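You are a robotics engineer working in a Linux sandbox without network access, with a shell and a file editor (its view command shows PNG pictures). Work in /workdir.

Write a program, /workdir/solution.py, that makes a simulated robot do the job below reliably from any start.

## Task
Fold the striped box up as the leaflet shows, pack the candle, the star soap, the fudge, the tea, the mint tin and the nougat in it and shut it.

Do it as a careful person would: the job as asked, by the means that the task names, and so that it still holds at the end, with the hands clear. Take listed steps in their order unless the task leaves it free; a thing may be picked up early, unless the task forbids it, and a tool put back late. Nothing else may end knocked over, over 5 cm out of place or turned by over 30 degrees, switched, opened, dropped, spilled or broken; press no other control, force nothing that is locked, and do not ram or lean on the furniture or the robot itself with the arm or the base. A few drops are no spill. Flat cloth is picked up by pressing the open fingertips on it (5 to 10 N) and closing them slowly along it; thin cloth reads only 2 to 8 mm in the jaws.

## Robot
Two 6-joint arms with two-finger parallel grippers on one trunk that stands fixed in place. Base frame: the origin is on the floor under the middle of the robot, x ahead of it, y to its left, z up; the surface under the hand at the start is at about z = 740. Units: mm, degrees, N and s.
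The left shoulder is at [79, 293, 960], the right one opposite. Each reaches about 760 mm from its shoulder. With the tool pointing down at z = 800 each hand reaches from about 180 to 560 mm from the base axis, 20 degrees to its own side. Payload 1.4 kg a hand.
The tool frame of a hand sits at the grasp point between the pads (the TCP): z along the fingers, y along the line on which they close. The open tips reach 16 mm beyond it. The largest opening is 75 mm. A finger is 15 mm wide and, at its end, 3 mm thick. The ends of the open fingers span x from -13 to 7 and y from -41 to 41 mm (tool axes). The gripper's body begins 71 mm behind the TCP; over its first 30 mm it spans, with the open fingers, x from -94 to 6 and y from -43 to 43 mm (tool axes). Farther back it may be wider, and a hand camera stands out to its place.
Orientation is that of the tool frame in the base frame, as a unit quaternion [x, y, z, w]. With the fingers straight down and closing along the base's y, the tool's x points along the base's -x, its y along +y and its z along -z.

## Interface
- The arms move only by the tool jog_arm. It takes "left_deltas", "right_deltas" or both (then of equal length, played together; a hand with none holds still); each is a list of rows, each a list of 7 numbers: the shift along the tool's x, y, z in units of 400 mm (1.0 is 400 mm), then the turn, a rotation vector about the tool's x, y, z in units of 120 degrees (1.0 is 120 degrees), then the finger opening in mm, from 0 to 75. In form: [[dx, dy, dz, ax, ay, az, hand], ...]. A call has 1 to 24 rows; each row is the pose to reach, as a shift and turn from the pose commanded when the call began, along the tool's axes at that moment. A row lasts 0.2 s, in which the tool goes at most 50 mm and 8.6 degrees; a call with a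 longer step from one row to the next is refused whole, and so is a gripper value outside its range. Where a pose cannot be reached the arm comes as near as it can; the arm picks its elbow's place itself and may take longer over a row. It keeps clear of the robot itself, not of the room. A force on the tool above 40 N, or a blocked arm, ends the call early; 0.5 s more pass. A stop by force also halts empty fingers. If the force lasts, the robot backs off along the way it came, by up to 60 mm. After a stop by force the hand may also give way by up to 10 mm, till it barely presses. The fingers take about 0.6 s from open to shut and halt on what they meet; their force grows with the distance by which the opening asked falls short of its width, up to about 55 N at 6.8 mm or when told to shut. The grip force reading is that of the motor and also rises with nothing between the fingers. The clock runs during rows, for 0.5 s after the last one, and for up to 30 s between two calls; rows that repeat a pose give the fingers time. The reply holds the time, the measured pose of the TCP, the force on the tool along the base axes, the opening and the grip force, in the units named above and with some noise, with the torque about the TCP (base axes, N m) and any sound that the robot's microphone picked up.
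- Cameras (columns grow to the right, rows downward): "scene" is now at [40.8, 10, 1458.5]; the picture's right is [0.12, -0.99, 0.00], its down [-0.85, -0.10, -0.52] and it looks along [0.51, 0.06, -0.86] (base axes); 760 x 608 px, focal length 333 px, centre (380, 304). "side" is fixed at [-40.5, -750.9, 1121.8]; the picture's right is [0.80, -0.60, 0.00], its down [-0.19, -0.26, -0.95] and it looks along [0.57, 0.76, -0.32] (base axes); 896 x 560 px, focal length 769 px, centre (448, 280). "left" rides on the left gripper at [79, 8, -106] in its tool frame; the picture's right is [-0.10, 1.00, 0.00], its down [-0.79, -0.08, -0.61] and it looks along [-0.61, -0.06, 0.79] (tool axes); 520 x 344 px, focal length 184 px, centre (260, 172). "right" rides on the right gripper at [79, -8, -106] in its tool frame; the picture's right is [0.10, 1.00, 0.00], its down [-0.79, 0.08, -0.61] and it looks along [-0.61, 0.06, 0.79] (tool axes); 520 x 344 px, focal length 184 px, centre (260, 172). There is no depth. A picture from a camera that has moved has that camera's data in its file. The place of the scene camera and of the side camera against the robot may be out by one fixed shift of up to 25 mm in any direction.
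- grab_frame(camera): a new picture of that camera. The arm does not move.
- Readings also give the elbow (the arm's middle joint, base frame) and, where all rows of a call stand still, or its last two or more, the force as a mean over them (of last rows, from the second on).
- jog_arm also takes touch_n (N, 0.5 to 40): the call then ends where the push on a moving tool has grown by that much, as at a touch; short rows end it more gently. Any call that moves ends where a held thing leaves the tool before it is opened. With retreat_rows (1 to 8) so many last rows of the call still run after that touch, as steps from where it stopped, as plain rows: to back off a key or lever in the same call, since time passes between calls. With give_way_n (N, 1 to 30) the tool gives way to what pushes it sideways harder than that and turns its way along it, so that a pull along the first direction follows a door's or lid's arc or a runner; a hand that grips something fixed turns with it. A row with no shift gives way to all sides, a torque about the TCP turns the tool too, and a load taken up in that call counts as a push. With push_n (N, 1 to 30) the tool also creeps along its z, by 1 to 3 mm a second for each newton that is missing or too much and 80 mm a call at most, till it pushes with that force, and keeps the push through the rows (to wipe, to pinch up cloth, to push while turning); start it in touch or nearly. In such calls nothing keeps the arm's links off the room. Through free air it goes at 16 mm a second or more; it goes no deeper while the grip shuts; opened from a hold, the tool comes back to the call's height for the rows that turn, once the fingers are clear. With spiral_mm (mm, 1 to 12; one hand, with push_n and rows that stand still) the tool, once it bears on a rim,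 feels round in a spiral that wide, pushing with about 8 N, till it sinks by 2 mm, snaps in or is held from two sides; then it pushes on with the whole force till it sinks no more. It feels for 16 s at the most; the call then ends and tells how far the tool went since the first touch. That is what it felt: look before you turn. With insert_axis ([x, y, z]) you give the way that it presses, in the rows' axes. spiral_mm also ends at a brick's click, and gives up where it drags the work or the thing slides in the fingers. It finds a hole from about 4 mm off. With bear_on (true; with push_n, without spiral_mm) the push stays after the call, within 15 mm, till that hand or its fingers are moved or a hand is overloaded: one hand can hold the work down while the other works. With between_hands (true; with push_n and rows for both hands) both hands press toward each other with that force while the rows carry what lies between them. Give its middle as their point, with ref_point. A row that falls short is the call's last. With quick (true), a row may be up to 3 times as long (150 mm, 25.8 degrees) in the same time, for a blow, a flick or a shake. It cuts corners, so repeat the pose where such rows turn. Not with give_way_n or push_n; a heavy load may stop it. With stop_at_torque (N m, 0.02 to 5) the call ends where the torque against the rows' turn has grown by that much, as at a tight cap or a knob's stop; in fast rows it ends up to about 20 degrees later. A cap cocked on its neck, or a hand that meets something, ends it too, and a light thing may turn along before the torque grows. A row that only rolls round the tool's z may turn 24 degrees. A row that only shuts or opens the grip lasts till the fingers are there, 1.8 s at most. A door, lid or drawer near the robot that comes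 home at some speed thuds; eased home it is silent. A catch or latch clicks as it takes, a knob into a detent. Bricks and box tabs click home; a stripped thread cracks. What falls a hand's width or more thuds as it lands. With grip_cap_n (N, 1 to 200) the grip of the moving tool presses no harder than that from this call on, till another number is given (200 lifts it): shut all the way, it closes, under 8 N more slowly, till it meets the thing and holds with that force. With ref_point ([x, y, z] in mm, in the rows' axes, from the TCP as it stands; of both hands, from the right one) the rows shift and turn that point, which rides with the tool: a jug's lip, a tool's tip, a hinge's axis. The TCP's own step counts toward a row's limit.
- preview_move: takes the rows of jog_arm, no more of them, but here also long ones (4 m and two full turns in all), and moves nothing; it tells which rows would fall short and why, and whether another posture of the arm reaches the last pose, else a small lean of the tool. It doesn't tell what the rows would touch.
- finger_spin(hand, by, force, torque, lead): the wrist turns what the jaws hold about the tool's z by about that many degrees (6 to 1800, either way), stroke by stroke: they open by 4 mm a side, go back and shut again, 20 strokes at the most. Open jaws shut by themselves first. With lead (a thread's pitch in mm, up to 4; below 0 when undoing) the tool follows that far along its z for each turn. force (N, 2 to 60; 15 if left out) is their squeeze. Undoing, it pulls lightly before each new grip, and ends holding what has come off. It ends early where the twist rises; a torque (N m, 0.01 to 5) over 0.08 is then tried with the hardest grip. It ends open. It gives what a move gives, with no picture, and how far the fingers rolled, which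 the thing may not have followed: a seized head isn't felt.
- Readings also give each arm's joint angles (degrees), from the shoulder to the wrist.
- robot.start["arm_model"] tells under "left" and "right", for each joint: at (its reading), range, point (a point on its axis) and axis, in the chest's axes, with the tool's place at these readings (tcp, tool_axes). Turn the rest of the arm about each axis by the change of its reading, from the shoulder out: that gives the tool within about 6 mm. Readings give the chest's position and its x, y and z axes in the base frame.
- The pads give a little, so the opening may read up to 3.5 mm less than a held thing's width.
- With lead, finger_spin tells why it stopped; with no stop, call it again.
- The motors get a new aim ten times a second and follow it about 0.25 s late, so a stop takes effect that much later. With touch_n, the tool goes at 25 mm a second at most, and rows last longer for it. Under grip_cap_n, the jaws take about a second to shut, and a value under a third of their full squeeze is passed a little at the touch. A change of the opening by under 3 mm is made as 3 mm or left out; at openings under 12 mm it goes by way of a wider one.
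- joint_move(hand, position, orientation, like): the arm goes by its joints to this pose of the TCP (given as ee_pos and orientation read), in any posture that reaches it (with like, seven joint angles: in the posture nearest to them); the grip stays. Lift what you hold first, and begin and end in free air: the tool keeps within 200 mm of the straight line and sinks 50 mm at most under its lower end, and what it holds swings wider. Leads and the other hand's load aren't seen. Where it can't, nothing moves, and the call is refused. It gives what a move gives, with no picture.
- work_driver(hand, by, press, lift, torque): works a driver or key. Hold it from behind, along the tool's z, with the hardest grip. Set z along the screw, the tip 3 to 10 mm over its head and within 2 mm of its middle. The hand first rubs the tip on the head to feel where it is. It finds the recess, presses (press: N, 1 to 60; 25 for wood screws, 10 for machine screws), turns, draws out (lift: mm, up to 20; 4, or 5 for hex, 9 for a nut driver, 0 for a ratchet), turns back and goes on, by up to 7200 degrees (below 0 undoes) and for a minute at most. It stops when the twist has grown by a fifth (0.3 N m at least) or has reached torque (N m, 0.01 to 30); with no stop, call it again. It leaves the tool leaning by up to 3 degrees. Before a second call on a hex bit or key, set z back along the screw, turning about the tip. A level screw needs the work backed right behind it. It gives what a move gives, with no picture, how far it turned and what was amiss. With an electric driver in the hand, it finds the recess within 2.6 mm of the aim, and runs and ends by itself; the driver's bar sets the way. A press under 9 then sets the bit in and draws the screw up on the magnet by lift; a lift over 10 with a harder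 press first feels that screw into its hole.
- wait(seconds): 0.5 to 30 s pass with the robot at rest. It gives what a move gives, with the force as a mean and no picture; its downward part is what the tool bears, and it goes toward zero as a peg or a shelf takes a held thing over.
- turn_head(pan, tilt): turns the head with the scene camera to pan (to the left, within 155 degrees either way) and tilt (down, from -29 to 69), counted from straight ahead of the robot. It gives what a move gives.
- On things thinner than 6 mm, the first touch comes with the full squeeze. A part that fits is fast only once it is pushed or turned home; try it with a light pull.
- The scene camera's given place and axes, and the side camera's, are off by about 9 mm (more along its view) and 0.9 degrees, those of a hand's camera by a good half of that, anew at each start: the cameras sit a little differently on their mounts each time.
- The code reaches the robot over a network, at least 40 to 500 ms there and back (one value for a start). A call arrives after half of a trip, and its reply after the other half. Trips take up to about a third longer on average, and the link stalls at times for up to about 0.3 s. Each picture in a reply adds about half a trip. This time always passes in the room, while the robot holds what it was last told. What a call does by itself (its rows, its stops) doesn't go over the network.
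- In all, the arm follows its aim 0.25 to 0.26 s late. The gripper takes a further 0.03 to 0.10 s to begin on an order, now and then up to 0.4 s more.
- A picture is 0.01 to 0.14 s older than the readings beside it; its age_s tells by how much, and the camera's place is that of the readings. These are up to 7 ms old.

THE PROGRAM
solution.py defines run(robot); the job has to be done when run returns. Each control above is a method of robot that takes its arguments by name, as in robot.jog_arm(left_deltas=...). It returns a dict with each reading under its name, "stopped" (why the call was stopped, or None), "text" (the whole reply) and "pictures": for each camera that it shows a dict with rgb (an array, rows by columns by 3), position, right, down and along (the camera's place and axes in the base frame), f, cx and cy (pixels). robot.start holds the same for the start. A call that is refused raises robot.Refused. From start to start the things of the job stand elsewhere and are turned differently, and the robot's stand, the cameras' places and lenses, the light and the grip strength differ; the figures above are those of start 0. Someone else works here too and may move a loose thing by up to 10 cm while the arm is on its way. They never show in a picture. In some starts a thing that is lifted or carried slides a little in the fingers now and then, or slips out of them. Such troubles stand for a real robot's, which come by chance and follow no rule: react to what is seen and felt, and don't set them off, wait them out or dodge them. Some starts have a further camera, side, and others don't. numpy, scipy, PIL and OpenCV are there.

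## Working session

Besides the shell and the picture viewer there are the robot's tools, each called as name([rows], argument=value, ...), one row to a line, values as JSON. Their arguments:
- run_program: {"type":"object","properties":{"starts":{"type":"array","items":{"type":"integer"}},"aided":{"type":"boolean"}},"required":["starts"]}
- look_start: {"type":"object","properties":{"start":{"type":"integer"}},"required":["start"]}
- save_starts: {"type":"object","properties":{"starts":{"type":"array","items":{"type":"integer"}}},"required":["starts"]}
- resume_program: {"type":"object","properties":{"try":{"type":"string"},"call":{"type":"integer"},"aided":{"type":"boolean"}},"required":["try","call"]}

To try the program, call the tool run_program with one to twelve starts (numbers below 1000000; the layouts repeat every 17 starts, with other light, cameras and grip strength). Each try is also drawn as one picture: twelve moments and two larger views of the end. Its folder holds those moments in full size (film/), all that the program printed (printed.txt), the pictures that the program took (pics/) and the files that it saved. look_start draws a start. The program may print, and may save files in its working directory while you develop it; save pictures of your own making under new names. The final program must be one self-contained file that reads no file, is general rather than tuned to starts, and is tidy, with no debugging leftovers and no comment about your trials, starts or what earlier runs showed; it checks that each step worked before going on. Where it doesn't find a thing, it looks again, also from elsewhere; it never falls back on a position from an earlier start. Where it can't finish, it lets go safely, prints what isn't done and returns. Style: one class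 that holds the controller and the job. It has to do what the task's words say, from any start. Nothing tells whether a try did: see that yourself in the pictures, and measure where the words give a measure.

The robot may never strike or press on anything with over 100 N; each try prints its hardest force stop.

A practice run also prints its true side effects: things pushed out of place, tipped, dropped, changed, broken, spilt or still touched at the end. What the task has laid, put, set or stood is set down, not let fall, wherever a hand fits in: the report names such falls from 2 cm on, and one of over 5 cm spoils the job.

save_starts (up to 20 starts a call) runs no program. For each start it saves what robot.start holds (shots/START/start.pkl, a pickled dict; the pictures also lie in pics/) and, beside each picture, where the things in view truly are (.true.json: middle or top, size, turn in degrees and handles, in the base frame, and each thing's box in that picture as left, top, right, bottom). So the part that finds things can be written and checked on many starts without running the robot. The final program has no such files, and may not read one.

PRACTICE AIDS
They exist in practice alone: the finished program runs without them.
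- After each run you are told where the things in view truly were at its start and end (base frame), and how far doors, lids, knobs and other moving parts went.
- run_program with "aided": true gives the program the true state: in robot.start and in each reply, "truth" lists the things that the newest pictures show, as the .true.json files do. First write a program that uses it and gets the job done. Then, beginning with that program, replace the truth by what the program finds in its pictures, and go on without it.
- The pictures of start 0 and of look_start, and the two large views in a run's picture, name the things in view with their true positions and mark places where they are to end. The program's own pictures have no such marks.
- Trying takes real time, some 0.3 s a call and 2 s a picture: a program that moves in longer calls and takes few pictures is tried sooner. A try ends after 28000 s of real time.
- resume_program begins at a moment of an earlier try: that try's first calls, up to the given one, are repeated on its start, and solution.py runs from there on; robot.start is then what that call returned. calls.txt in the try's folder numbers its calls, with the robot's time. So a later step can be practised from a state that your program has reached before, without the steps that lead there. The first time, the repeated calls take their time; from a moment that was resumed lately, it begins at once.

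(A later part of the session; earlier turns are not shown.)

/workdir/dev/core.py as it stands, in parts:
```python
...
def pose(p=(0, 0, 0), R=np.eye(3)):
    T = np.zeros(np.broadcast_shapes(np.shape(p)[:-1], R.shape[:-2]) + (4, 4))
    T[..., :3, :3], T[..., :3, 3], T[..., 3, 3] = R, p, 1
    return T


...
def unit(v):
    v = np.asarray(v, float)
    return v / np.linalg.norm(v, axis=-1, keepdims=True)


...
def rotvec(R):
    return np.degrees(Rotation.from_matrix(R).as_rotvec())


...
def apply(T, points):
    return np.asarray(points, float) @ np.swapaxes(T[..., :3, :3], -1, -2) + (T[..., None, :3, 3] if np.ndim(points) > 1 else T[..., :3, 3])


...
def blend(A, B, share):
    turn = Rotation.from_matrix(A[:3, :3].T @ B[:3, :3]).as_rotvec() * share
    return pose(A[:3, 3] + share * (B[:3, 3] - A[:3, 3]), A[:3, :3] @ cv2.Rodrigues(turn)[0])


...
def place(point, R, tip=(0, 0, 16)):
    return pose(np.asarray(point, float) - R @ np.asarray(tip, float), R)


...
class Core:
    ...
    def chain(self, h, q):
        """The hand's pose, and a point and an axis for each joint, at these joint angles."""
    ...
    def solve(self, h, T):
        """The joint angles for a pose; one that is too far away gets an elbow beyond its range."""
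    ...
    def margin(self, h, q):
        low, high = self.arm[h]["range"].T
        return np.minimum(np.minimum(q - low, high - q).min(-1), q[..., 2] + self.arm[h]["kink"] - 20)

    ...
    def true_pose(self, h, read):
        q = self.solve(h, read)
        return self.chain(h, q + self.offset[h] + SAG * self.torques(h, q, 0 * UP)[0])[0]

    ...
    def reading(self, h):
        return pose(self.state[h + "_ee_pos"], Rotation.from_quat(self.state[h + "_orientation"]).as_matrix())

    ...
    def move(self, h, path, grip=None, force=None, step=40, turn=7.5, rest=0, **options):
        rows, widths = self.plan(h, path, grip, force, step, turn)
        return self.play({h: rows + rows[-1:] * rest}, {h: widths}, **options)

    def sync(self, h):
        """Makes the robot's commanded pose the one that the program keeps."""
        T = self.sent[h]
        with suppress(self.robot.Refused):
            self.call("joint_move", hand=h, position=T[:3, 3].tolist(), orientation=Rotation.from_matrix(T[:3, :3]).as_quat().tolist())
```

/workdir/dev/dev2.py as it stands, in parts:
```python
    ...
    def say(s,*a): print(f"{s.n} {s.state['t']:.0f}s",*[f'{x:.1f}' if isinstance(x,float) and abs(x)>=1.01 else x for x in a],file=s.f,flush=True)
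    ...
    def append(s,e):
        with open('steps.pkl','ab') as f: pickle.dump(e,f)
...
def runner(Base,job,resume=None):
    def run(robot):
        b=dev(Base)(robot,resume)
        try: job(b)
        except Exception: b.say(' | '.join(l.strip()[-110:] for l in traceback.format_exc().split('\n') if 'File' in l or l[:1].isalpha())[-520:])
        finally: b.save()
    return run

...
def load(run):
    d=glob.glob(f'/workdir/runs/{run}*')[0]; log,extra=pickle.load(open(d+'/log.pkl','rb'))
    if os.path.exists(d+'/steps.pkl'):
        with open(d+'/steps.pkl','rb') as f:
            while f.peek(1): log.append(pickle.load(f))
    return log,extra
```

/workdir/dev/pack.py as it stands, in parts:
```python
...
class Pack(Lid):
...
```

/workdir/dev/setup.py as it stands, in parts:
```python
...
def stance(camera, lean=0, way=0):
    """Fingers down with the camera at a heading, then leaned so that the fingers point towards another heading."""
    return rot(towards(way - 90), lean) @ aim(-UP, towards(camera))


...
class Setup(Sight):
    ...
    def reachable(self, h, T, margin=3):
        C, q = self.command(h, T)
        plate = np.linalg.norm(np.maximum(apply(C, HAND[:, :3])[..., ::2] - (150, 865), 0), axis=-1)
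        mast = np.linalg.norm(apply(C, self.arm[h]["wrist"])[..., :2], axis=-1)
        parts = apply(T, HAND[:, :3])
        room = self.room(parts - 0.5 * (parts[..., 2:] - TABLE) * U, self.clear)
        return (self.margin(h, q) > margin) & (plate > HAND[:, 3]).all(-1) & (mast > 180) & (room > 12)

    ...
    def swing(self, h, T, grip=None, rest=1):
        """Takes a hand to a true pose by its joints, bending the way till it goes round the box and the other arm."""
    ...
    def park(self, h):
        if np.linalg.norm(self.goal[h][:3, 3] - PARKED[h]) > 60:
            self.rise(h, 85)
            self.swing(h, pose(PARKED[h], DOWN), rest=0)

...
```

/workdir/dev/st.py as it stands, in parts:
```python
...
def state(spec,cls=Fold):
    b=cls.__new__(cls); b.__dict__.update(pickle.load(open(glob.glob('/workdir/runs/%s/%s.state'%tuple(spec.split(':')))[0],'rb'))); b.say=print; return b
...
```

```bash
cd /workdir; sq(){ sed -E 's/ +/ /g; s/\[ /[/g' | cut -c1-${1:-200}; }; echo == 6; awk '$1>=370 && $1<=424' runs/071_start6/log.txt | sq 210; echo == 0;  cat runs/071_start0/log.txt | head -24 | sq
```

```text
== 6
370 751s lifted tip [4.1 -92.1 83.8] e [0.8 -2.7 -2. ] F [4. -5. -3.] w 1.6 16.3 inner=29 front=65 nfe=86 ns=84 ffe=84 fs=83 nbe=-6 [350 -203 0 y167 t0]
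376 758s DONE raise the front wall inner=42 front=32 nfe=84 ns=84 ffe=81 fs=83 nbe=-6 [349 -205 0 y167 t0]
379 763s see right 0.96 81 [1.3 0.3 0.4] 0.4
398 788s # ['stopped in row 1 (left hand): the held thing left the tool; the commanded pose is now the measured one']
403 794s squeezed tip [48.7 -67.9 28.4] e [-0.5 0.1 0.2] F [-1. 1. 0.] w 5.9 12.6 top=53 inner=126 front=90 nfe=90 ns=88 ffe=90 fs=81 nbe=-6 [349 -205 0 y167 t0]
409 802s pressing tip [-55.7 -60.9 49.5] e [3.8 3.1 -1.8] F [-1. -1. 29.] w 0.0 37.5 top=59 inner=121 front=90 nfe=90 ns=88 ffe=90 fs=88 nbe=-6 [349 -205 1 y167 t1]
410 804s opened tip [49.7 -66.8 28.6] e [0.4 1.1 0.3] F [-1. 1. -0.] w 9.9 1.2 top=78 inner=96 front=89 nfe=90 ns=89 ffe=90 fs=89 nbe=-6 [349 -205 0 y167 t0]
411 806s lock 0 tip [49.7 -67.2 28.5] e [0.5 0.7 0.3] F [1. -2. 0.] w 7.5 18.4 top=74 inner=102 front=90 nfe=90 ns=89 ffe=90 fs=89 nbe=-6 [349 -205 0 y167 t0]
412 807s lock 0 tip [49.9 -68.3 28.5] e [0.7 -0.3 0.2] F [-2. 2. 1.] w 5.7 45.1 top=75 inner=106 front=90 nfe=90 ns=89 ffe=90 fs=89 nbe=-6 [349 -205 1 y167 t1]
413 808s pressing tip [-54.3 -61.1 46.9] e [5.2 2.9 -4.5] F [-2. 0. 29.] w 0.0 38.3 top=75 inner=106 front=90 nfe=90 ns=89 ffe=90 fs=89 nbe=-6 [349 -205 1 y167 t1]
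414 810s # ['heard: click, click']
414 810s opened tip [50. -67.7 28.5] e [0.7 0.2 0.3] F [1. -2. 0.] w 13.7 0.1 top=97 inner=84 front=90 nfe=90 ns=90 ffe=90 fs=90 nbe=-6 [349 -205 0 y167 t0]
415 812s lock 2 tip [50.1 -67.6 28.7] e [0.9 0.3 0.5] F [0. -0. 0.] w 6.2 16.9 top=97 inner=84 front=90 nfe=90 ns=90 ffe=90 fs=90 nbe=-6 [349 -205 1 y167 t1]
416 814s lock 2 tip [50.1 -67.6 28.6] e [0.9 0.4 0.4] F [1. -2. -0.] w 5.9 46.0 top=97 inner=83 front=90 nfe=90 ns=90 ffe=90 fs=90 nbe=-6 [349 -205 1 y167 t1]
420 818s # ['stopped in row 3 (left hand): the arm was blocked (arm near the other arm); the commanded pose is now the measured one']
420 818s REFUSED joint_move it found no way there; nothing moved
420 818s REFUSED joint_move it found no way there; nothing moved
420 818s TROUBLE stopped in row 3 (left hand): the arm was blocked (arm near the other arm); the commanded pose is now the measured one top=97 inner=83 front=90 nfe=90 ns=90 ffe=90 fs=90 nbe=-6 [349 -205 1 y167
421 819s # ['right hand out of reach, approached as far as the arm can: row 1 (row 1: the arm would meet the other arm; short by 8.0 mm and 0.0 degrees)']
421 819s REFUSED joint_move it found no way there; nothing moved
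421 819s REFUSED joint_move it found no way there; nothing moved
422 820s # ['right hand out of reach, approached as far as the arm can: row 1 (row 1: the arm would meet the other arm; short by 32.0 mm and 0.0 degrees)']
422 820s REFUSED joint_move it found no way there; nothing moved
422 820s REFUSED joint_move it found no way there; nothing moved
== 0
21 66s calibrated 4 of 6 [0.6 -0.4] [1.1 2.8 0.1 0.2 -0.6 2.1] [0.6 -0.5 -0.4 0.4 3.9 0.9]
21 66s route [502.1 -197.9] 169.1 [392.1 -287.9] 169.1 n 233 slack 30.0 toll 137.5 20
22 66s pin [463.6 230.9 749. ] 78.9 6
33 93s sliding tip [-2.9 81.8 -3.6] e [2.8 2.3 -3.5] F [-2. -7. 18.] w 0.0 37.5 [512 -158 0 y168 t0]
34 94s sliding tip [-6.4 109.6 -3.2] e [5. 0.7 -3. ] F [-1. -8. 17.] w 0.0 37.0 [510 -186 0 y168 t0]
35 96s sliding tip [-6.5 139.1 -3.4] e [0.7 -1.2 -2.9] F [-3. -9. 18.] w 0.0 37.5 [506 -214 0 y167 t0]
36 98s sliding tip [13.6 139.5 -4.1] e [-8.6 -6.4 -3.7] F [-8. -2. 22.] w 0.0 37.5 [494 -216 0 y166 t0]
37 99s sliding tip [37.7 145.1 -3.2] e [-14. -6.5 -3.8] F [-9. -1. 21.] w 0.0 37.4 [472 -218 0 y164 t0]
38 101s sliding tip [66.8 152. -2.4] e [-14.3 -5.4 -3.8] F [-10. -2. 22.] w 0.0 37.7 [444 -221 0 y161 t0]
39 102s sliding tip [78.1 154.8 -2. ] e [-12.8 -4.4 -4.4] F [-10. -2. 20.] w 0.0 36.8 [433 -222 0 y160 t0]
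47 113s route [411.7 -284.3] 160.0 [351.7 -374.3] 160.0 n 96 slack 28.3 toll 128.3 11
48 113s pin [463. 147.7 749. ] 79.7 6
58 137s sliding tip [15.2 85. -2. ] e [6.7 -0.1 -3.5] F [-5. -9. 25.] w 0.0 37.3 [415 -246 0 y158 t0]
59 138s sliding tip [6.3 117.1 -0.6] e [-1.3 0.5 -2.8] F [2. -7. 17.] w 0.0 37.4 [408 -278 0 y158 t0]
60 140s sliding tip [8.8 138.3 -1.1] e [-10.9 -4. -2.3] F [-2. -9. 22.] w 0.0 37.3 [402 -297 0 y158 t0]
61 141s sliding tip [19.7 151.7 -1.3] e [-5.9 -3.4 -2.3] F [-7. -9. 25.] w 0.0 37.6 [391 -307 0 y157 t0]
69 152s route [366. -367.9] 156.9 [336. -437.9] 156.9 n 3 slack 10.0 toll 117.9 8
70 152s pin [445.8 64.2 749. ] 78.6 6
81 176s sliding tip [-5.7 85.6 -0.2] e [-3.1 4.1 -3.2] F [2. -7. 19.] w 0.0 37.5 [384 -338 0 y156 t0]
82 178s sliding tip [11.5 118.1 -1. ] e [7.4 1.1 -3. ] F [-5. -9. 24.] w 0.0 36.8 [361 -362 0 y155 t0]
83 179s sliding tip [3.6 127.4 0.3] e [3.5 1.2 -1.2] F [1. -7. 18.] w 0.0 37.4 [360 -372 0 y155 t0]
91 190s TROUBLE there is no place for the box where the hands can work on it [360 -372 0 y155 t0]
110 289s calibrated 5 of 6 [0.7 0. ] [2.8 0.5 -0.5 5.6 1.4 1.7] [2.5 -0.9 0.1 0.4 3.7 1.2]
110 289s TROUBLE there is no place for the box where the hands can work on it [360 -372 0 y155 t0]
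```

```bash
cd /workdir; ls runs/071_start0/pics | head -40; ls runs/071_start0/film; cat dev/M dev/O; cat dev/mont.py; sed -n 22,34p runs/071_start0/calls.txt | cut -c1-250
```

```text
000_left.json
000_left.png
000_right.json
000_right.png
000_scene.json
000_scene.png
000_side.json
000_side.png
007_scene.json
007_scene.png
010_right.json
010_right.png
013_right.json
013_right.png
016_right.json
016_right.png
020_left.json
020_left.png
023_left.json
023_left.png
027_left.json
027_left.png
030_scene.json
030_scene.png
031_scene.json
031_scene.png
062_scene.json
062_scene.png
063_scene.json
063_scene.png
088_scene.json
088_scene.png
089_scene.json
089_scene.png
113_scene.json
113_scene.png
114_scene.json
114_scene.png
117_scene.json
117_scene.png
00_0s.png
01_25s.png
02_66s.png
03_87s.png
04_119s.png
05_149s.png
06_190s.png
07_234s.png
08_299s.png
09_414s.png
10_536s.png
11_560s.png
#!/usr/bin/env python
# montage of a run's pictures: M RUN cols scale [lo:hi]
import sys,glob; sys.path.insert(0,'/workdir/dev')
from mont import *
fs=sorted(glob.glob(f'/workdir/runs/{sys.argv[1]}*/pics/*.png'))
if len(sys.argv)>4: fs=fs[slice(*[int(x) if x else None for x in sys.argv[4].split(':')])]
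ims=[]
for f in fs:
    im=cv2.imread(f)
    if im.shape[0]>344: im=np.ascontiguousarray(im[120:464,120:640])
    ims.append(cv2.putText(im,f.split('/')[-1][:-4],(3,18),0,0.7,(0,0,255),2))
print(len(ims)); mont(ims or [np.zeros((9,9,3),np.uint8)],int(sys.argv[2]),float(sys.argv[3]))
#!/usr/bin/env python
# overlay of the model (as believed just after the picture) : O RUN n1,n2,.. cols scale
import sys,glob,pickle; sys.path.insert(0,'/workdir/dev')
from pack import *
from mont import mont
from dev2 import load
log,extra=load(sys.argv[1])
b=Pack.__new__(Pack); b.__dict__.update(extra); ims=[]
for n in map(int,sys.argv[2].split(',')):
    i=next(i for i,e in enumerate(log) if e['n']>=n and e['pic']); e=log[i]; nx=log[min(i+1,len(log)-1)]
    (cam,pic),=e['pic'].items(); b.state=e['state']; view=b.prepare(cam,pic); C=inv(nx['box'])@b.camera(view)
    im=cv2.resize(np.asarray(pic['rgb'])[...,::-1],None,fx=2,fy=2,interpolation=cv2.INTER_CUBIC)
    names,points,pixels,across,placed=b.silhouette(view,C,nx['angles'])
    if len(points):
        shift,found,op=b.edges(view,pixels,across,3)
        for p,s,f,o in zip(pixels,shift,found,op):
            cv2.circle(im,tuple((p*2+.5).astype(int)),2,(0,160,0) if f and abs(s)<1.5 and o else (0,0,255) if o else (255,0,0),-1)
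    if cam=='scene':
        c=(project(view,C,[0,40,0])*2).astype(int); c=np.clip(c,(260,172),(1520-260,1216-172)); im=cv2.resize(im[c[1]-172:c[1]+172,c[0]-260:c[0]+260],None,fx=2,fy=2)
    ims.append(cv2.putText(np.ascontiguousarray(im),f"{e['n']} {cam}",(3,30),0,1,(0,0,255),2))
mont(ims,int(sys.argv[3]),float(sys.argv[4]))
import sys,glob,cv2,numpy as np
def mont(files,cols,scale,out='/workdir/v/m.png',crop=None):
    ims=[]
    for f in files:
        im=cv2.imread(f) if isinstance(f,str) else f
        if crop: im=im[crop[1]:crop[3],crop[0]:crop[2]]
        im=cv2.resize(im,None,fx=scale,fy=scale,interpolation=cv2.INTER_AREA if scale<1 else cv2.INTER_CUBIC)
        if isinstance(f,str): cv2.putText(im,f.split('/')[-1][:-4],(3,14),0,0.5,(0,0,255),1)
        ims.append(im)
    h=max(i.shape[0] for i in ims); w=max(i.shape[1] for i in ims)
    ims=[cv2.copyMakeBorder(i,0,h-i.shape[0],0,w-i.shape[1],0) for i in ims]
    while len(ims)%cols: ims.append(ims[0]*0)
    cv2.imwrite(out,np.vstack([np.hstack(ims[i:i+cols]) for i in range(0,len(ims),cols)]))
if __name__=='__main__':
    run=glob.glob(f'/workdir/runs/{sys.argv[1]}_*')[0]; fs=sorted(glob.glob(f'{run}/pics/*{sys.argv[2]}.png'))
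    a=sys.argv[5:]; sl=slice(*[int(x) if x else None for x in a[0].split(':')]) if a else slice(None)
    crop=[int(x) for x in a[1].split(',')] if len(a)>1 else None
    print(len(fs)); mont(fs[sl],int(sys.argv[3]),float(sys.argv[4]),crop=crop)
22 71.9 s grab_frame
23 75.4 s jog_arm
24 77.4 s jog_arm
25 78.6 s jog_arm
26 79.9 s jog_arm
27 81.1 s jog_arm
28 82.3 s jog_arm
29 86.8 s jog_arm
30 88.5 s jog_arm
31 89.7 s jog_arm
32 90.9 s jog_arm
33 92.6 s jog_arm
34 94.2 s jog_arm
```

View /workdir/runs/071_start0/film.png

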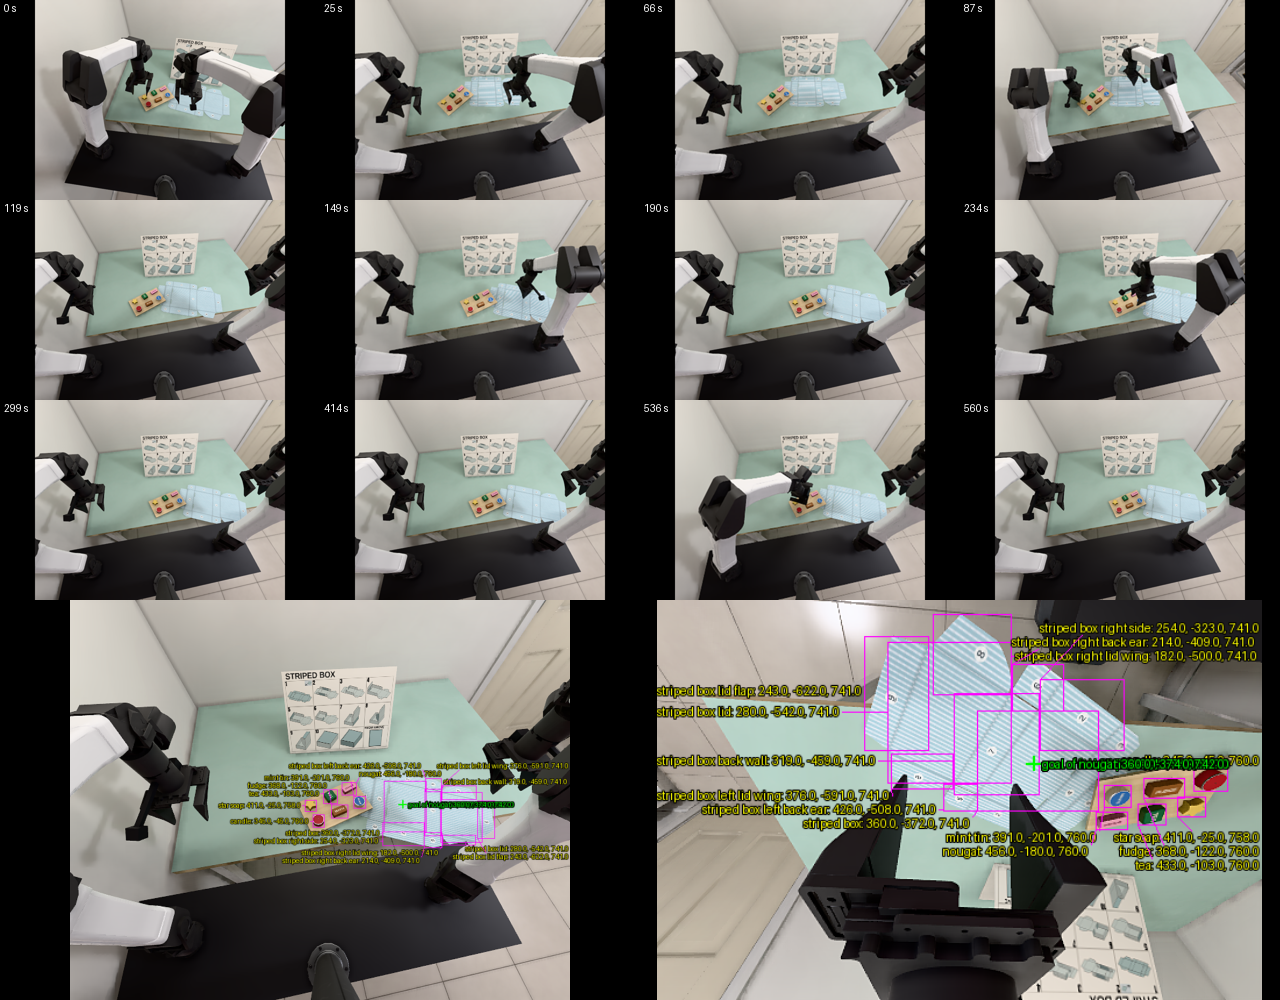

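```bash
cd /workdir; cat > /tmp/bo.py <<'EOF_PY'
import sys,glob,pickle; sys.path.insert(0,'/workdir/dev')
from pack import *
np.set_printoptions(precision=0,suppress=True,linewidth=200)
for d in sorted(glob.glob('/workdir/runs/071_*')):
    f=glob.glob(d+'/1.state')
    if not f: continue
    S=pickle.load(open(f[0],'rb')); t=S['truth']['treats board']; B=S['truth']['striped box']
    own2true=pose(B['centre'],rot('z',B['yaw']))@inv(S['box'])
    Tb=pose(t['centre'],rot('z',t['yaw']))
    P=apply(inv(Tb)@own2true,np.c_[S['board'],[740]*4])[:,:2]
    print(d[-7:],t.get('size'),P.ravel(), own2true[:2,3])
EOF_PY
python /tmp/bo.py; python - <<'EOF_PY'
import sys; sys.path.insert(0,'/workdir/dev')
from dev2 import *
log,ex=load('071_start0')
for e in log:
    if 23<=e['n']<=34: s=e['state']; print(e['n'],s['left_ee_pos'],s['left_wrist_force'])
EOF_PY
```

```text
start13 [140.0, 240.0, 9.0] [  77. -120.  -68. -119.  -66.  128.   79.  127.] [12.  2.]
start15 [140.0, 240.0, 9.0] [ -70. -123.  -70.  122.   77.  122.   76. -124.] [1. 3.]
_start2 [140.0, 240.0, 9.0] [ -78.  122.   69.  120.   66. -127.  -81. -125.] [ 9. -1.]
_start4 [140.0, 240.0, 9.0] [ -74.  123.   72.  124.   75. -122.  -71. -124.] [-6.  0.]
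_start5 [140.0, 240.0, 9.0] [ -74. -128.  -73.  117.   71.  116.   71. -129.] [6. 3.]
_start6 [140.0, 240.0, 9.0] [  70.  126.   70. -120.  -80. -120.  -80.  126.] [1. 0.]
_start7 [140.0, 240.0, 9.0] [  71.  128.   68. -119.  -76. -117.  -73.  129.] [4. 2.]
_start8 [140.0, 240.0, 9.0] [  73.  123.   74. -123.  -75. -123.  -76.  122.] [-6. -4.]
_start9 [140.0, 240.0, 9.0] [ -72.  120.   74.  118.   71. -129.  -75. -127.] [4. 3.]
23 [465.0, 219.6, 866.5] [-3.2, 1.1, -1.1]
24 [470.4, 218.7, 791.8] [-0.1, -0.2, 1.3]
25 [465.9, 219.7, 784.1] [-2.3, 0.9, 1.7]
26 [465.2, 219.0, 780.6] [-0.3, 1.0, 2.1]
27 [464.8, 219.5, 777.1] [-1.0, -0.2, 1.5]
28 [464.9, 219.7, 773.5] [-1.2, -0.6, 0.8]
29 [464.9, 219.8, 773.4] [-1.3, -0.4, 0.8]
30 [465.0, 219.7, 773.4] [-2.1, -0.3, 0.8]
31 [465.0, 219.7, 773.3] [-0.7, 0.1, 0.7]
32 [465.0, 219.7, 773.3] [-1.9, -0.2, 0.4]
33 [465.0, 219.6, 773.3] [-1.2, 0.1, 1.8]
34 [465.0, 219.7, 773.3] [-1.5, 0.2, 0.2]
```

```bash
cd /workdir; cat > /tmp/gp.py <<'EOF_PY'
import sys,glob,pickle,re; sys.path.insert(0,'/workdir/dev')
from pack import *
from dev2 import load
np.set_printoptions(precision=0,suppress=True,linewidth=200)
def setup(run):
    log,ex=load(run); b=Pack.__new__(Pack); b.__dict__.update(ex); return log,b
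def balls(b,h):
    C=b.reading(h); C2,joints,axes=b.chain(h,b.solve(h,C))
    motor = joints[..., 4:5, :] + np.c_[[45, 0, -67]] * axes[..., 4:5, :]
    return np.concatenate([apply(C, BALLS[:, :3]), motor, np.linspace(joints[..., 3, :], joints[..., 2, :], 6, axis=-2)], -2)
radii=np.r_[BALLS[:, 3], 36, 36, 37, 53, [40] * 5]
if __name__=='__main__':
  for run in sys.argv[1:]:
    log,b=setup(run); d=glob.glob(f'/workdir/runs/{run}')[0]; E={e['n']:e for e in log}; k=0
    for l in open(d+'/log.txt'):
        if '#' in l and ('other arm' in l or 'body' in l or 'leant' in l):
            n=int(l.split()[0]); e=E[n]; b.state=e['state']; L,R=balls(b,'left'),balls(b,'right')
            D=np.linalg.norm(L[:,None]-R[None],axis=-1)-radii[:,None]-radii; i,j=np.unravel_index(D.argmin(),D.shape)
            print(run[4:],n,l.split('#')[1][3:14],re.findall(r'other arm|body|leant',l)[0],f'gap {D.min():.0f} L{i} R{j}',np.array(e['state']['left_joint angles'])[JOINTS],np.array(e['state']['right_joint angles'])[JOINTS],b.reading('right')[:3,3])
            k+=1
            if k>4: break
EOF_PY
python /tmp/gp.py 071_start6 071_start9 071_start13 071_start7 071_start15; grep -h "tight" runs/071*/log.txt | cut -c1-100 | head -30
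```

```text
start6 420 stopped in  other arm gap 24 L9 R2 [ 60.  51.  76.  38. 104.  46.] [ 17.  31.  86.  62.  72. -44.] [ 410. -174.  886.]
start6 421 right hand  other arm gap 24 L9 R2 [ 60.  51.  76.  38. 104.  46.] [ 16.  31.  86.  62.  72. -44.] [ 410. -174.  886.]
start6 422 right hand  other arm gap 24 L9 R2 [ 60.  51.  76.  38. 104.  46.] [ 16.  31.  86.  62.  72. -44.] [ 410. -174.  886.]
start6 491 right hand  other arm gap 9 L3 R0 [ 60.  52.  75.  40. 105.  45.] [ 19.  28.  90.  59.  73. -47.] [ 402. -160.  884.]
start9 419 stopped in  other arm gap 24 L3 R0 [ 57.  54.  69.  41. 107.  46.] [ 16.  40.  72.  69.  73. -46.] [ 446. -171.  886.]
start9 420 right hand  other arm gap 27 L3 R0 [ 57.  54.  69.  41. 107.  46.] [ 16.  40.  70.  71.  73. -47.] [ 448. -174.  897.]
start9 423 right hand  other arm gap 29 L3 R0 [ 58.  54.  69.  40. 107.  46.] [ 15.  40.  69.  72.  73. -47.] [ 448. -176.  898.]
start9 494 stopped in  other arm gap 19 L3 R0 [ 58.  56.  67.  43. 106.  46.] [ 18.  39.  74.  66.  73. -48.] [ 446. -153.  883.]
start9 496 right hand  other arm gap 18 L3 R0 [ 58.  56.  67.  43. 106.  46.] [ 18.  39.  70.  71.  73. -49.] [ 444. -159.  900.]
start13 461 right hand  other arm gap -5 L3 R1 [ 46.  30. 114.   8.  93.  13.] [ 32.  40.  74.  56.  77. -16.] [417. -42. 874.]
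start13 462 the left fo leant gap -5 L3 R1 [ 46.  30. 114.   8.  93.  13.] [ 32.  40.  74.  56.  77. -16.] [418. -42. 875.]
start13 463 the left fo leant gap -4 L3 R1 [ 46.  30. 114.   8.  93.  13.] [ 32.  40.  74.  56.  77. -16.] [418. -43. 874.]
start13 464 right hand  other arm gap -2 L3 R1 [ 46.  30. 114.   8.  93.  13.] [ 32.  40.  73.  56.  77. -16.] [420. -46. 876.]
start13 465 the left fo leant gap -2 L3 R1 [ 46.  30. 114.   8.  93.  13.] [ 32.  40.  73.  56.  77. -16.] [420. -46. 876.]
start7 227 right hand  body gap 453 L3 R9 [  1.  -0. 105.  80.  89.   4.] [ 16. -26. 158.  28.  95. -17.] [ 231. -279.  841.]
start7 230 right hand  body gap 453 L3 R9 [  1.  -0. 105.  80.  89.   4.] [ 16. -26. 158.  28.  95. -17.] [ 231. -279.  841.]
start7 233 right hand  body gap 452 L3 R9 [  1.  -0. 105.  80.  89.   4.] [ 16. -27. 158.  29.  95. -17.] [ 231. -278.  843.]
start7 450 right hand  other arm gap -13 L9 R7 [53. 56. 66. 40. 99. 26.] [ 15.  37.  89.  48.  71. -40.] [ 441. -167.  833.]
start7 453 right hand  other arm gap -6 L9 R3 [53. 56. 66. 40. 99. 26.] [ 14.  35.  87.  52.  71. -41.] [ 441. -174.  851.]
start15 441 right hand  body gap 507 L3 R4 [  6.  -1. 106.  74.  91.   3.] [-11.  24. 150.  -6.  57.  26.] [ 294. -236.  758.]
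start15 455 right hand  body gap 509 L3 R4 [  6.  -1. 106.  75.  91.   3.] [-11.  24. 149.  -6.  57.  26.] [ 295. -236.  757.]
start15 468 right hand  body gap 507 L3 R4 [  6.  -1. 106.  75.  91.   3.] [-10.  24. 150.  -6.  57.  26.] [ 296. -235.  757.]
start15 481 right hand  body gap 507 L3 R4 [  6.  -1. 106.  75.  91.   3.] [-10.  24. 150.  -6.  58.  26.] [ 296. -234.  757.]
```

```bash
cd /workdir; cat > solution.py <<'EOF_PY'
import sys; sys.path.insert(0,'/workdir/dev')
from dev2 import *
from pack import *
def job(b):
    rng=np.random.default_rng(int(abs(b.state['left_ee_pos'][0]*1000+b.state['right_ee_pos'][1]*77)))
    for h in HANDS: b.sync(h)
    for h in HANDS: b.park(h)
    out=[]; t0=time.time()
    def rand(h,lo,hi):
        while True:
            T=place(rng.uniform(lo,hi),stance(rng.uniform(0,360),abs(rng.normal(0,30)),rng.uniform(0,360)))
            if b.margin(h,b.solve(h,T))>3: return T
    def preview(h,line,width,tag):
        via=pose(line[0][:3,3]*[0,0,0]+[330,-400 if h=='right' else 330,930],line[0][:3,:3])
        if b.margin(h,b.solve(h,via))<1: via=blend(b.sent[h],line[0],0.7)
        q0,q1=b.solve(h,b.sent[h]),b.solve(h,via)
        lead=[b.chain(h,q0+(q1-q0)*s)[0] for s in (0.33,0.66,1)]
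        rows=[[*map(float,D[:3,3]/400),*map(float,rotvec(D[:3,:3])/120),float(width)] for T in lead+list(line) for D in [inv(b.sent[h])@T]]
        try: r=b.robot.preview_move(**{h+'_deltas':rows})
        except b.robot.Refused as e: out.append((tag,'refused',str(e))); return
        out.append((tag,h,np.array(line),width,{k:b.state[k] for k in b.state if k.endswith(('angles','width','pos','orientation'))},r['text']))
    for rep in range(9):
        s,m=('left','right') if rep%3 else ('right','left'); sg=1 if s=='left' else -1
        for h in HANDS: b.park(h)
        while True:
            T=rand(s,(300,-150 if sg>0 else -200,830),(430,50 if sg>0 else 0,900))
            if b.reachable(s,T,6) and apply(T,HAND[:,:3])[:,2].min()>815 and apply(T,HAND[:,:3])[:,0].max()<480: break
        try:
            b.swing(s,T,grip=rng.choice([0,6,75]),rest=4); w=rng.choice([0,0,75]); b.move(m,b.goal[m],grip=w,rest=4)
        except Trouble as e: b.say(e); continue
        S=b.true_pose(s,b.reading(s)); c=T[:3,3]
        g=lambda X:b.gap(*((S,b.true_pose(m,X)) if s=='left' else (b.true_pose(m,X),S)))
        for k in range(70):
            for _ in range(400):
                X=rand(m,c+(-150,-260 if sg>0 else -40,-70),c+(150,40 if sg>0 else 260,120))
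                if -8<g(X)<18:
                    d=unit(unit([g(pose(e*3)@X)-g(X) for e in np.eye(3)])+rng.normal(0,.25,3)-0.3*sg*V)
                    line=[pose(d*x)@X for x in np.arange(70,-51,-6)]
                    if b.margin(m,b.solve(m,np.array(line))).min()>1 and g(line[0])>35 and b.reachable(m,np.array(line),0).all(): preview(m,line,w,'arms'); break
        pickle.dump(out,open('pv.pkl','wb')); b.say(rep,len(out),time.time()-t0)
        if time.time()-t0>500: break
    for h in HANDS: b.park(h)
    for k in range(400):
        h=HANDS[k%3>0]
        if k%100==0:
            w=(0,75)[k//100%2]
            for x in HANDS: b.move(x,b.goal[x],grip=w,rest=4)
        for _ in range(400):
            X=rand(h,(130,-480 if h=='right' else -150,745),(260,-30 if h=='right' else 330,930))
            d=unit(rng.normal(0,.3,3)+U); line=[pose(d*x)@X for x in np.arange(160,-1,-8)]
            if b.margin(h,b.solve(h,np.array(line))).min()>1 and b.reachable(h,line[0],0): preview(h,line,w,'body'); break
        if time.time()-t0>800: break
    pickle.dump(out,open('pv.pkl','wb')); b.say('end',len(out),time.time()-t0)
run=runner(Pack,job)
EOF_PY
```

```text
(no output)
```

run_program(starts=[1,3,5,8], aided=true)

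```text
start 1: the program ran to its end; ended at 527 s after 1073 calls; force stops 0; side effects: none; picture: runs/072_start1/film.png
truly, at the start (base frame, mm): striped box middle [318.0, -116.0, 741.0], turned -157.0 degrees; candle middle [378.0, 150.0, 759.0], turned 99.0 degrees; striped box inside top [318.0, -117.0, 742.0], turned -157.0 degrees; star soap middle [370.0, 220.0, 758.0], turned 86.0 degrees; fudge middle [458.0, 157.0, 758.0], turned -178.0 degrees; tea middle [452.0, 227.0, 759.0], turned 101.0 degrees; mint tin middle [538.0, 164.0, 758.0], turned 83.0 degrees; nougat middle [531.0, 234.0, 758.0], turned -171.0 degrees; striped box front wall middle [281.0, -28.0, 741.0], turned to -0.0 degrees (shut 90.0, open 0.0); striped box wall top middle [270.0, -1.0, 741.0], turned to -0.0 degrees (shut 90.0, open 0.0); striped box inner wall middle [259.0, 24.0, 741.0], turned to -0.0 degrees (shut 90.0, open 0.0); striped box left front ear middle [388.0, 18.0, 741.0], turned to -0.0 degrees (shut 90.0, open 0.0); striped box right front ear middle [173.0, -72.0, 741.0], turned to -0.0 degrees (shut 90.0, open 0.0); treats board middle [455.0, 192.0, 744.0], turned 95.0 degrees; striped box left side middle [426.0, -70.0, 741.0], turned to -0.0 degrees (shut 90.0, open 0.0); striped box right side middle [210.0, -161.0, 741.0], turned to -0.0 degrees (shut 90.0, open 0.0)
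truly, at the end (base frame, mm): striped box middle [318.0, -116.0, 741.0], turned -157.0 degrees; candle middle [378.0, 150.0, 759.0], turned 99.0 degrees; striped box inside top [318.0, -117.0, 742.0], turned -157.0 degrees; star soap middle [370.0, 220.0, 758.0], turned 86.0 degrees; fudge middle [458.0, 157.0, 758.0], turned -178.0 degrees; tea middle [452.0, 227.0, 759.0], turned 101.0 degrees; mint tin middle [538.0, 164.0, 758.0], turned 83.0 degrees; nougat middle [531.0, 234.0, 758.0], turned -171.0 degrees; striped box right lid wing middle [293.0, -334.0, 741.0], turned to 0.0 degrees (shut 90.0, open 0.0); treats board middle [455.0, 192.0, 744.0], turned 95.0 degrees; striped box lid flap middle [425.0, -370.0, 741.0], turned to 0.0 degrees (shut 90.0, open 0.0); striped box inner wall middle [259.0, 24.0, 741.0], turned to -0.0 degrees (shut 90.0, open 0.0); striped box lid middle [391.0, -289.0, 741.0], turned to 0.0 degrees (shut 90.0, open 0.0); striped box right back ear middle [247.0, -249.0, 741.0], turned to 0.0 degrees (shut 90.0, open 0.0); striped box wall top middle [270.0, -1.0, 741.0], turned to -0.0 degrees (shut 90.0, open 0.0); striped box left front ear middle [388.0, 18.0, 741.0], turned to -0.0 degrees (shut 90.0, open 0.0)
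truly, parts that move: striped box front wall turns from 90 (shut) to 0 (open) degrees: -0 at the start, -0 to -0 on the way, -0 at the end; striped box wall top turns from 90 (shut) to 0 (open) degrees: -0 at the start, -0 to -0 on the way, -0 at the end; striped box inner wall turns from 90 (shut) to 0 (open) degrees: -0 at the start, -0 to -0 on the way, -0 at the end; striped box left front ear turns from 90 (shut) to 0 (open) degrees: -0 at the start, -0 to -0 on the way, -0 at the end; striped box right front ear turns from 90 (shut) to 0 (open) degrees: -0 at the start, -0 to -0 on the way, -0 at the end; striped box left side turns from 90 (shut) to 0 (open) degrees: -0 at the start, -0 to -0 on the way, -0 at the end; striped box right side turns from 90 (shut) to 0 (open) degrees: -0 at the start, -0 to -0 on the way, -0 at the end; striped box back wall turns from 90 (shut) to 0 (open) degrees: -0 at the start, -0 to -0 on the way, -0 at the end

start 3: the program ran to its end; ended at 317 s after 1077 calls; force stops 0; side effects: none; picture: runs/072_start3/film.png
truly, at the start (base frame, mm): striped box middle [464.0, -308.0, 741.0], turned 26.0 degrees; candle middle [490.0, 141.0, 759.0], turned -90.0 degrees; striped box inside top [463.0, -306.0, 742.0], turned 26.0 degrees; star soap middle [488.0, 71.0, 758.0], turned -103.0 degrees; fudge middle [410.0, 147.0, 758.0], turned -7.0 degrees; tea middle [406.0, 77.0, 759.0], turned -88.0 degrees; mint tin middle [331.0, 152.0, 758.0], turned -106.0 degrees; nougat middle [326.0, 83.0, 758.0], turned 0.0 degrees; striped box left lid wing middle [283.0, -183.0, 741.0], turned to 0.0 degrees (shut 90.0, open 0.0); treats board middle [408.0, 112.0, 744.0], turned -94.0 degrees; striped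 box lid middle [381.0, -139.0, 741.0], turned to 0.0 degrees (shut 90.0, open 0.0); striped box left back ear middle [317.0, -274.0, 741.0], turned to 0.0 degrees (shut 90.0, open 0.0); striped box lid flap middle [342.0, -60.0, 741.0], turned to 0.0 degrees (shut 90.0, open 0.0); striped box back wall middle [422.0, -222.0, 741.0], turned to -0.0 degrees (shut 90.0, open 0.0); striped box right lid wing middle [476.0, -89.0, 741.0], turned to 0.0 degrees (shut 90.0, open 0.0); striped box left side middle [359.0, -359.0, 741.0], turned to -0.0 degrees (shut 90.0, open 0.0)
truly, at the end (base frame, mm): striped box middle [464.0, -308.0, 741.0], turned 26.0 degrees; candle middle [490.0, 141.0, 759.0], turned -90.0 degrees; striped box inside top [463.0, -306.0, 742.0], turned 26.0 degrees; star soap middle [488.0, 71.0, 758.0], turned -103.0 degrees; fudge middle [410.0, 147.0, 758.0], turned -7.0 degrees; tea middle [406.0, 77.0, 759.0], turned -88.0 degrees; mint tin middle [331.0, 152.0, 758.0], turned -106.0 degrees; nougat middle [326.0, 83.0, 758.0], turned 0.0 degrees; striped box left front ear middle [402.0, -446.0, 741.0], turned to -0.0 degrees (shut 90.0, open 0.0); striped box left side middle [359.0, -359.0, 741.0], turned to -0.0 degrees (shut 90.0, open 0.0); treats board middle [408.0, 112.0, 744.0], turned -94.0 degrees; striped box left back ear middle [317.0, -274.0, 741.0], turned to 0.0 degrees (shut 90.0, open 0.0); striped box front wall middle [506.0, -393.0, 741.0], turned to -0.0 degrees (shut 90.0, open 0.0); striped box wall top middle [519.0, -419.0, 741.0], turned to -0.0 degrees (shut 90.0, open 0.0); striped box inner wall middle [531.0, -444.0, 741.0], turned to 0.0 degrees (shut 90.0, open 0.0); striped box left lid wing middle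 [283.0, -183.0, 741.0], turned to 0.0 degrees (shut 90.0, open 0.0)
truly, parts that move: striped box left lid wing turns from 90 (shut) to 0 (open) degrees: 0 at the start, 0 to 0 on the way, 0 at the end; striped box lid turns from 90 (shut) to 0 (open) degrees: 0 at the start, 0 to 0 on the way, 0 at the end; striped box left back ear turns from 90 (shut) to 0 (open) degrees: 0 at the start, 0 to 0 on the way, 0 at the end; striped box lid flap turns from 90 (shut) to 0 (open) degrees: 0 at the start, 0 to 0 on the way, 0 at the end; striped box back wall turns from 90 (shut) to 0 (open) degrees: -0 at the start, -0 to -0 on the way, -0 at the end; striped box right lid wing turns from 90 (shut) to 0 (open) degrees: 0 at the start, 0 to 0 on the way, 0 at the end; striped box left side turns from 90 (shut) to 0 (open) degrees: -0 at the start, -0 to -0 on the way, -0 at the end; striped box left front ear turns from 90 (shut) to 0 (open) degrees: -0 at the start, -0 to -0 on the way, -0 at the end

start 5: the program ran to its end; ended at 330 s after 1077 calls; force stops 0; side effects: none; picture: runs/072_start5/film.png
truly, at the start (base frame, mm): striped box middle [468.0, -316.0, 741.0], turned -153.0 degrees; candle middle [493.0, 128.0, 759.0], turned 71.0 degrees; striped box inside top [468.0, -317.0, 742.0], turned -153.0 degrees; star soap middle [518.0, 194.0, 758.0], turned 58.0 degrees; fudge middle [567.0, 98.0, 758.0], turned 154.0 degrees; tea middle [594.0, 162.0, 759.0], turned 73.0 degrees; mint tin middle [641.0, 67.0, 758.0], turned 55.0 degrees; nougat middle [668.0, 131.0, 758.0], turned 161.0 degrees; striped box inner wall middle [398.0, -181.0, 741.0], turned to 0.0 degrees (shut 90.0, open 0.0); striped box wall top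 middle [411.0, -206.0, 741.0], turned to -0.0 degrees (shut 90.0, open 0.0); striped box front wall middle [424.0, -231.0, 741.0], turned to -0.0 degrees (shut 90.0, open 0.0); striped box right front ear middle [320.0, -284.0, 741.0], turned to -0.0 degrees (shut 90.0, open 0.0); striped box left front ear middle [528.0, -177.0, 741.0], turned to -0.0 degrees (shut 90.0, open 0.0); treats board middle [581.0, 130.0, 744.0], turned 67.0 degrees; striped box right side middle [364.0, -370.0, 741.0], turned to -0.0 degrees (shut 90.0, open 0.0); striped box left side middle [572.0, -263.0, 741.0], turned to -0.0 degrees (shut 90.0, open 0.0)
truly, at the end (base frame, mm): striped box middle [468.0, -316.0, 741.0], turned -153.0 degrees; candle middle [493.0, 128.0, 759.0], turned 71.0 degrees; striped box inside top [468.0, -317.0, 742.0], turned -153.0 degrees; star soap middle [518.0, 194.0, 758.0], turned 58.0 degrees; fudge middle [567.0, 98.0, 758.0], turned 154.0 degrees; tea middle [594.0, 162.0, 759.0], turned 73.0 degrees; mint tin middle [641.0, 67.0, 758.0], turned 55.0 degrees; nougat middle [668.0, 131.0, 758.0], turned 161.0 degrees; striped box right back ear middle [407.0, -454.0, 741.0], turned to 0.0 degrees (shut 90.0, open 0.0); striped box right side middle [364.0, -370.0, 741.0], turned to -0.0 degrees (shut 90.0, open 0.0); striped box right lid wing middle [460.0, -535.0, 741.0], turned to 0.0 degrees (shut 90.0, open 0.0); striped box right front ear middle [320.0, -284.0, 741.0], turned to -0.0 degrees (shut 90.0, open 0.0); striped box back wall middle [512.0, -401.0, 741.0], turned to -0.0 degrees (shut 90.0, open 0.0); striped box lid middle [554.0, -483.0, 741.0], turned to 0.0 degrees (shut 90.0, open 0.0); treats board middle [581.0, 130.0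, 744.0], turned 67.0 degrees; striped box front wall middle [424.0, -231.0, 741.0], turned to -0.0 degrees (shut 90.0, open 0.0)
truly, parts that move: striped box inner wall turns from 90 (shut) to 0 (open) degrees: 0 at the start, 0 to 0 on the way, 0 at the end; striped box wall top turns from 90 (shut) to 0 (open) degrees: -0 at the start, -0 to -0 on the way, -0 at the end; striped box front wall turns from 90 (shut) to 0 (open) degrees: -0 at the start, -0 to -0 on the way, -0 at the end; striped box right front ear turns from 90 (shut) to 0 (open) degrees: -0 at the start, -0 to -0 on the way, -0 at the end; striped box left front ear turns from 90 (shut) to 0 (open) degrees: -0 at the start, -0 to -0 on the way, -0 at the end; striped box right side turns from 90 (shut) to 0 (open) degrees: -0 at the start, -0 to -0 on the way, -0 at the end; striped box left side turns from 90 (shut) to 0 (open) degrees: -0 at the start, -0 to -0 on the way, -0 at the end; striped box right back ear turns from 90 (shut) to 0 (open) degrees: 0 at the start, 0 to 0 on the way, 0 at the end

start 8: the program ran to its end; ended at 500 s after 1073 calls; force stops 0; side effects: none; picture: runs/072_start8/film.png
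truly, at the start (base frame, mm): striped box middle [539.0, -227.0, 741.0], turned 149.0 degrees; candle middle [500.0, 64.0, 759.0], turned -147.0 degrees; striped box inside top [539.0, -228.0, 742.0], turned 149.0 degrees; star soap middle [439.0, 28.0, 758.0], turned -160.0 degrees; fudge middle [462.0, 134.0, 758.0], turned -64.0 degrees; tea middle [400.0, 100.0, 759.0], turned -145.0 degrees; mint tin middle [423.0, 204.0, 758.0], turned -163.0 degrees; nougat middle [362.0, 171.0, 758.0], turned -57.0 degrees; treats board middle [431.0, 117.0, 744.0], turned -151.0 degrees; striped box right side middle [439.0, -167.0, 741.0], turned to -0.0 degrees (shut 90.0, open 0.0); striped box right back ear middle [390.0, -248.0, 741.0], turned to 0.0 degrees (shut 90.0, open 0.0); striped box right front ear middle [489.0, -84.0, 741.0], turned to -0.0 degrees (shut 90.0, open 0.0); striped box right lid wing middle [349.0, -336.0, 741.0], turned to 0.0 degrees (shut 90.0, open 0.0); striped box back wall middle [490.0, -309.0, 741.0], turned to -0.0 degrees (shut 90.0, open 0.0); striped box front wall middle [589.0, -145.0, 741.0], turned to -0.0 degrees (shut 90.0, open 0.0); striped box wall top middle [603.0, -121.0, 741.0], turned to -0.0 degrees (shut 90.0, open 0.0)
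truly, at the end (base frame, mm): striped box middle [539.0, -227.0, 741.0], turned 149.0 degrees; candle middle [500.0, 64.0, 759.0], turned -147.0 degrees; striped box inside top [539.0, -228.0, 742.0], turned 149.0 degrees; star soap middle [439.0, 28.0, 758.0], turned -160.0 degrees; fudge middle [462.0, 134.0, 758.0], turned -64.0 degrees; tea middle [400.0, 100.0, 759.0], turned -145.0 degrees; mint tin middle [423.0, 204.0, 758.0], turned -163.0 degrees; nougat middle [362.0, 171.0, 758.0], turned -57.0 degrees; striped box lid flap middle [397.0, -463.0, 741.0], turned to 0.0 degrees (shut 90.0, open 0.0); striped box right lid wing middle [349.0, -336.0, 741.0], turned to 0.0 degrees (shut 90.0, open 0.0); treats board middle [431.0, 117.0, 744.0], turned -151.0 degrees; striped box lid middle [443.0, -388.0, 741.0], turned to 0.0 degrees (shut 90.0, open 0.0); striped box left lid wing middle [533.0, -446.0, 741.0], turned to 0.0 degrees (shut 90.0, open 0.0); striped box right back ear middle [390.0, -248.0, 741.0], turned to 0.0 degrees (shut 90.0, open 0.0); striped box back wall middle [490.0, -309.0, 741.0], turned to -0.0 degrees (shut 90.0, open 0.0); striped box left back ear middle [590.0, -369.0, 741.0], turned to 0.0 degrees (shut 90.0, open 0.0)
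truly, parts that move: striped box right side turns from 90 (shut) to 0 (open) degrees: -0 at the start, -0 to -0 on the way, -0 at the end; striped box right back ear turns from 90 (shut) to 0 (open) degrees: 0 at the start, 0 to 0 on the way, 0 at the end; striped box right front ear turns from 90 (shut) to 0 (open) degrees: -0 at the start, -0 to -0 on the way, -0 at the end; striped box right lid wing turns from 90 (shut) to 0 (open) degrees: 0 at the start, 0 to 0 on the way, 0 at the end; striped box back wall turns from 90 (shut) to 0 (open) degrees: -0 at the start, -0 to -0 on the way, -0 at the end; striped box front wall turns from 90 (shut) to 0 (open) degrees: -0 at the start, -0 to -0 on the way, -0 at the end; striped box wall top turns from 90 (shut) to 0 (open) degrees: -0 at the start, -0 to -0 on the way, -0 at the end; striped box lid flap turns from 90 (shut) to 0 (open) degrees: 0 at the start, 0 to 0 on the way, 0 at the end
```

```bash
cd /workdir; python - <<'EOF_PY'
import pickle,glob,re,collections
D=[o for f in glob.glob('runs/072*/pv.pkl') for o in pickle.load(open(f,'rb'))]
print(len(D),collections.Counter((o[0],o[1]) for o in D))
for o in D[3:6]+D[-3:]: print(o[0],repr(o[-1][:520]))
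print(collections.Counter(w for o in D for w in set(re.findall(r'row \d+: ([^;]*);',o[-1]))).most_common(12))
EOF_PY
```

```text
4120 Counter({('arms', 'right'): 1680, ('body', 'right'): 1064, ('arms', 'left'): 840, ('body', 'left'): 536})
arms 'left hand would fall short: row 19, 20, 21, 22, 23, 24 (row 19: the arm would meet the other arm; short by 9.0 mm and 0.0 degrees; no clear posture reaches the last pose from here; it does with the tool turned by [-11.0, 10.0, 4.0] degrees about the base axes)'
arms 'left hand would fall short: row 18, 19, 20, 21, 22, 23, 24 (row 18: the arm would meet the other arm; short by 9.0 mm and 0.0 degrees; no clear posture reaches the last pose from here; it does with the tool turned by [-27.0, -14.0, 2.0] degrees about the base axes)'
arms 'left hand would fall short: row 22, 23, 24 (row 22: the arm would meet the other arm; short by 9.0 mm and 0.0 degrees; no clear posture reaches the last pose from here; it does with the tool turned by [-2.0, 15.0, -1.0] degrees about the base axes)'
body "right hand would fall short: row 17, 18, 19, 20, 21, 22, 23, 24 (row 17: the arm would meet the robot's body; short by 11.0 mm and 0.0 degrees; no clear posture reaches the last pose from here; it does with the tool turned by [2.0, 12.0, -8.0] degrees about the base axes)"
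body 'every row is in reach'
body "left hand would fall short: row 6, 7, 8, 9, 10, 11, 12, 13, 14, 15, 16, 17, 18, 19, 20, 21, 22, 23, 24 (row 6: the arm would meet the robot's body; short by 4.0 mm and 0.0 degrees; no clear posture reaches the last pose from here)"
[('the arm would meet the other arm', 1878), ("the arm would meet the robot's body", 666), ('joint 4 at its end (1 is at the shoulder)', 7), ('joint 3 at its end (1 is at the shoulder)', 2)]
```

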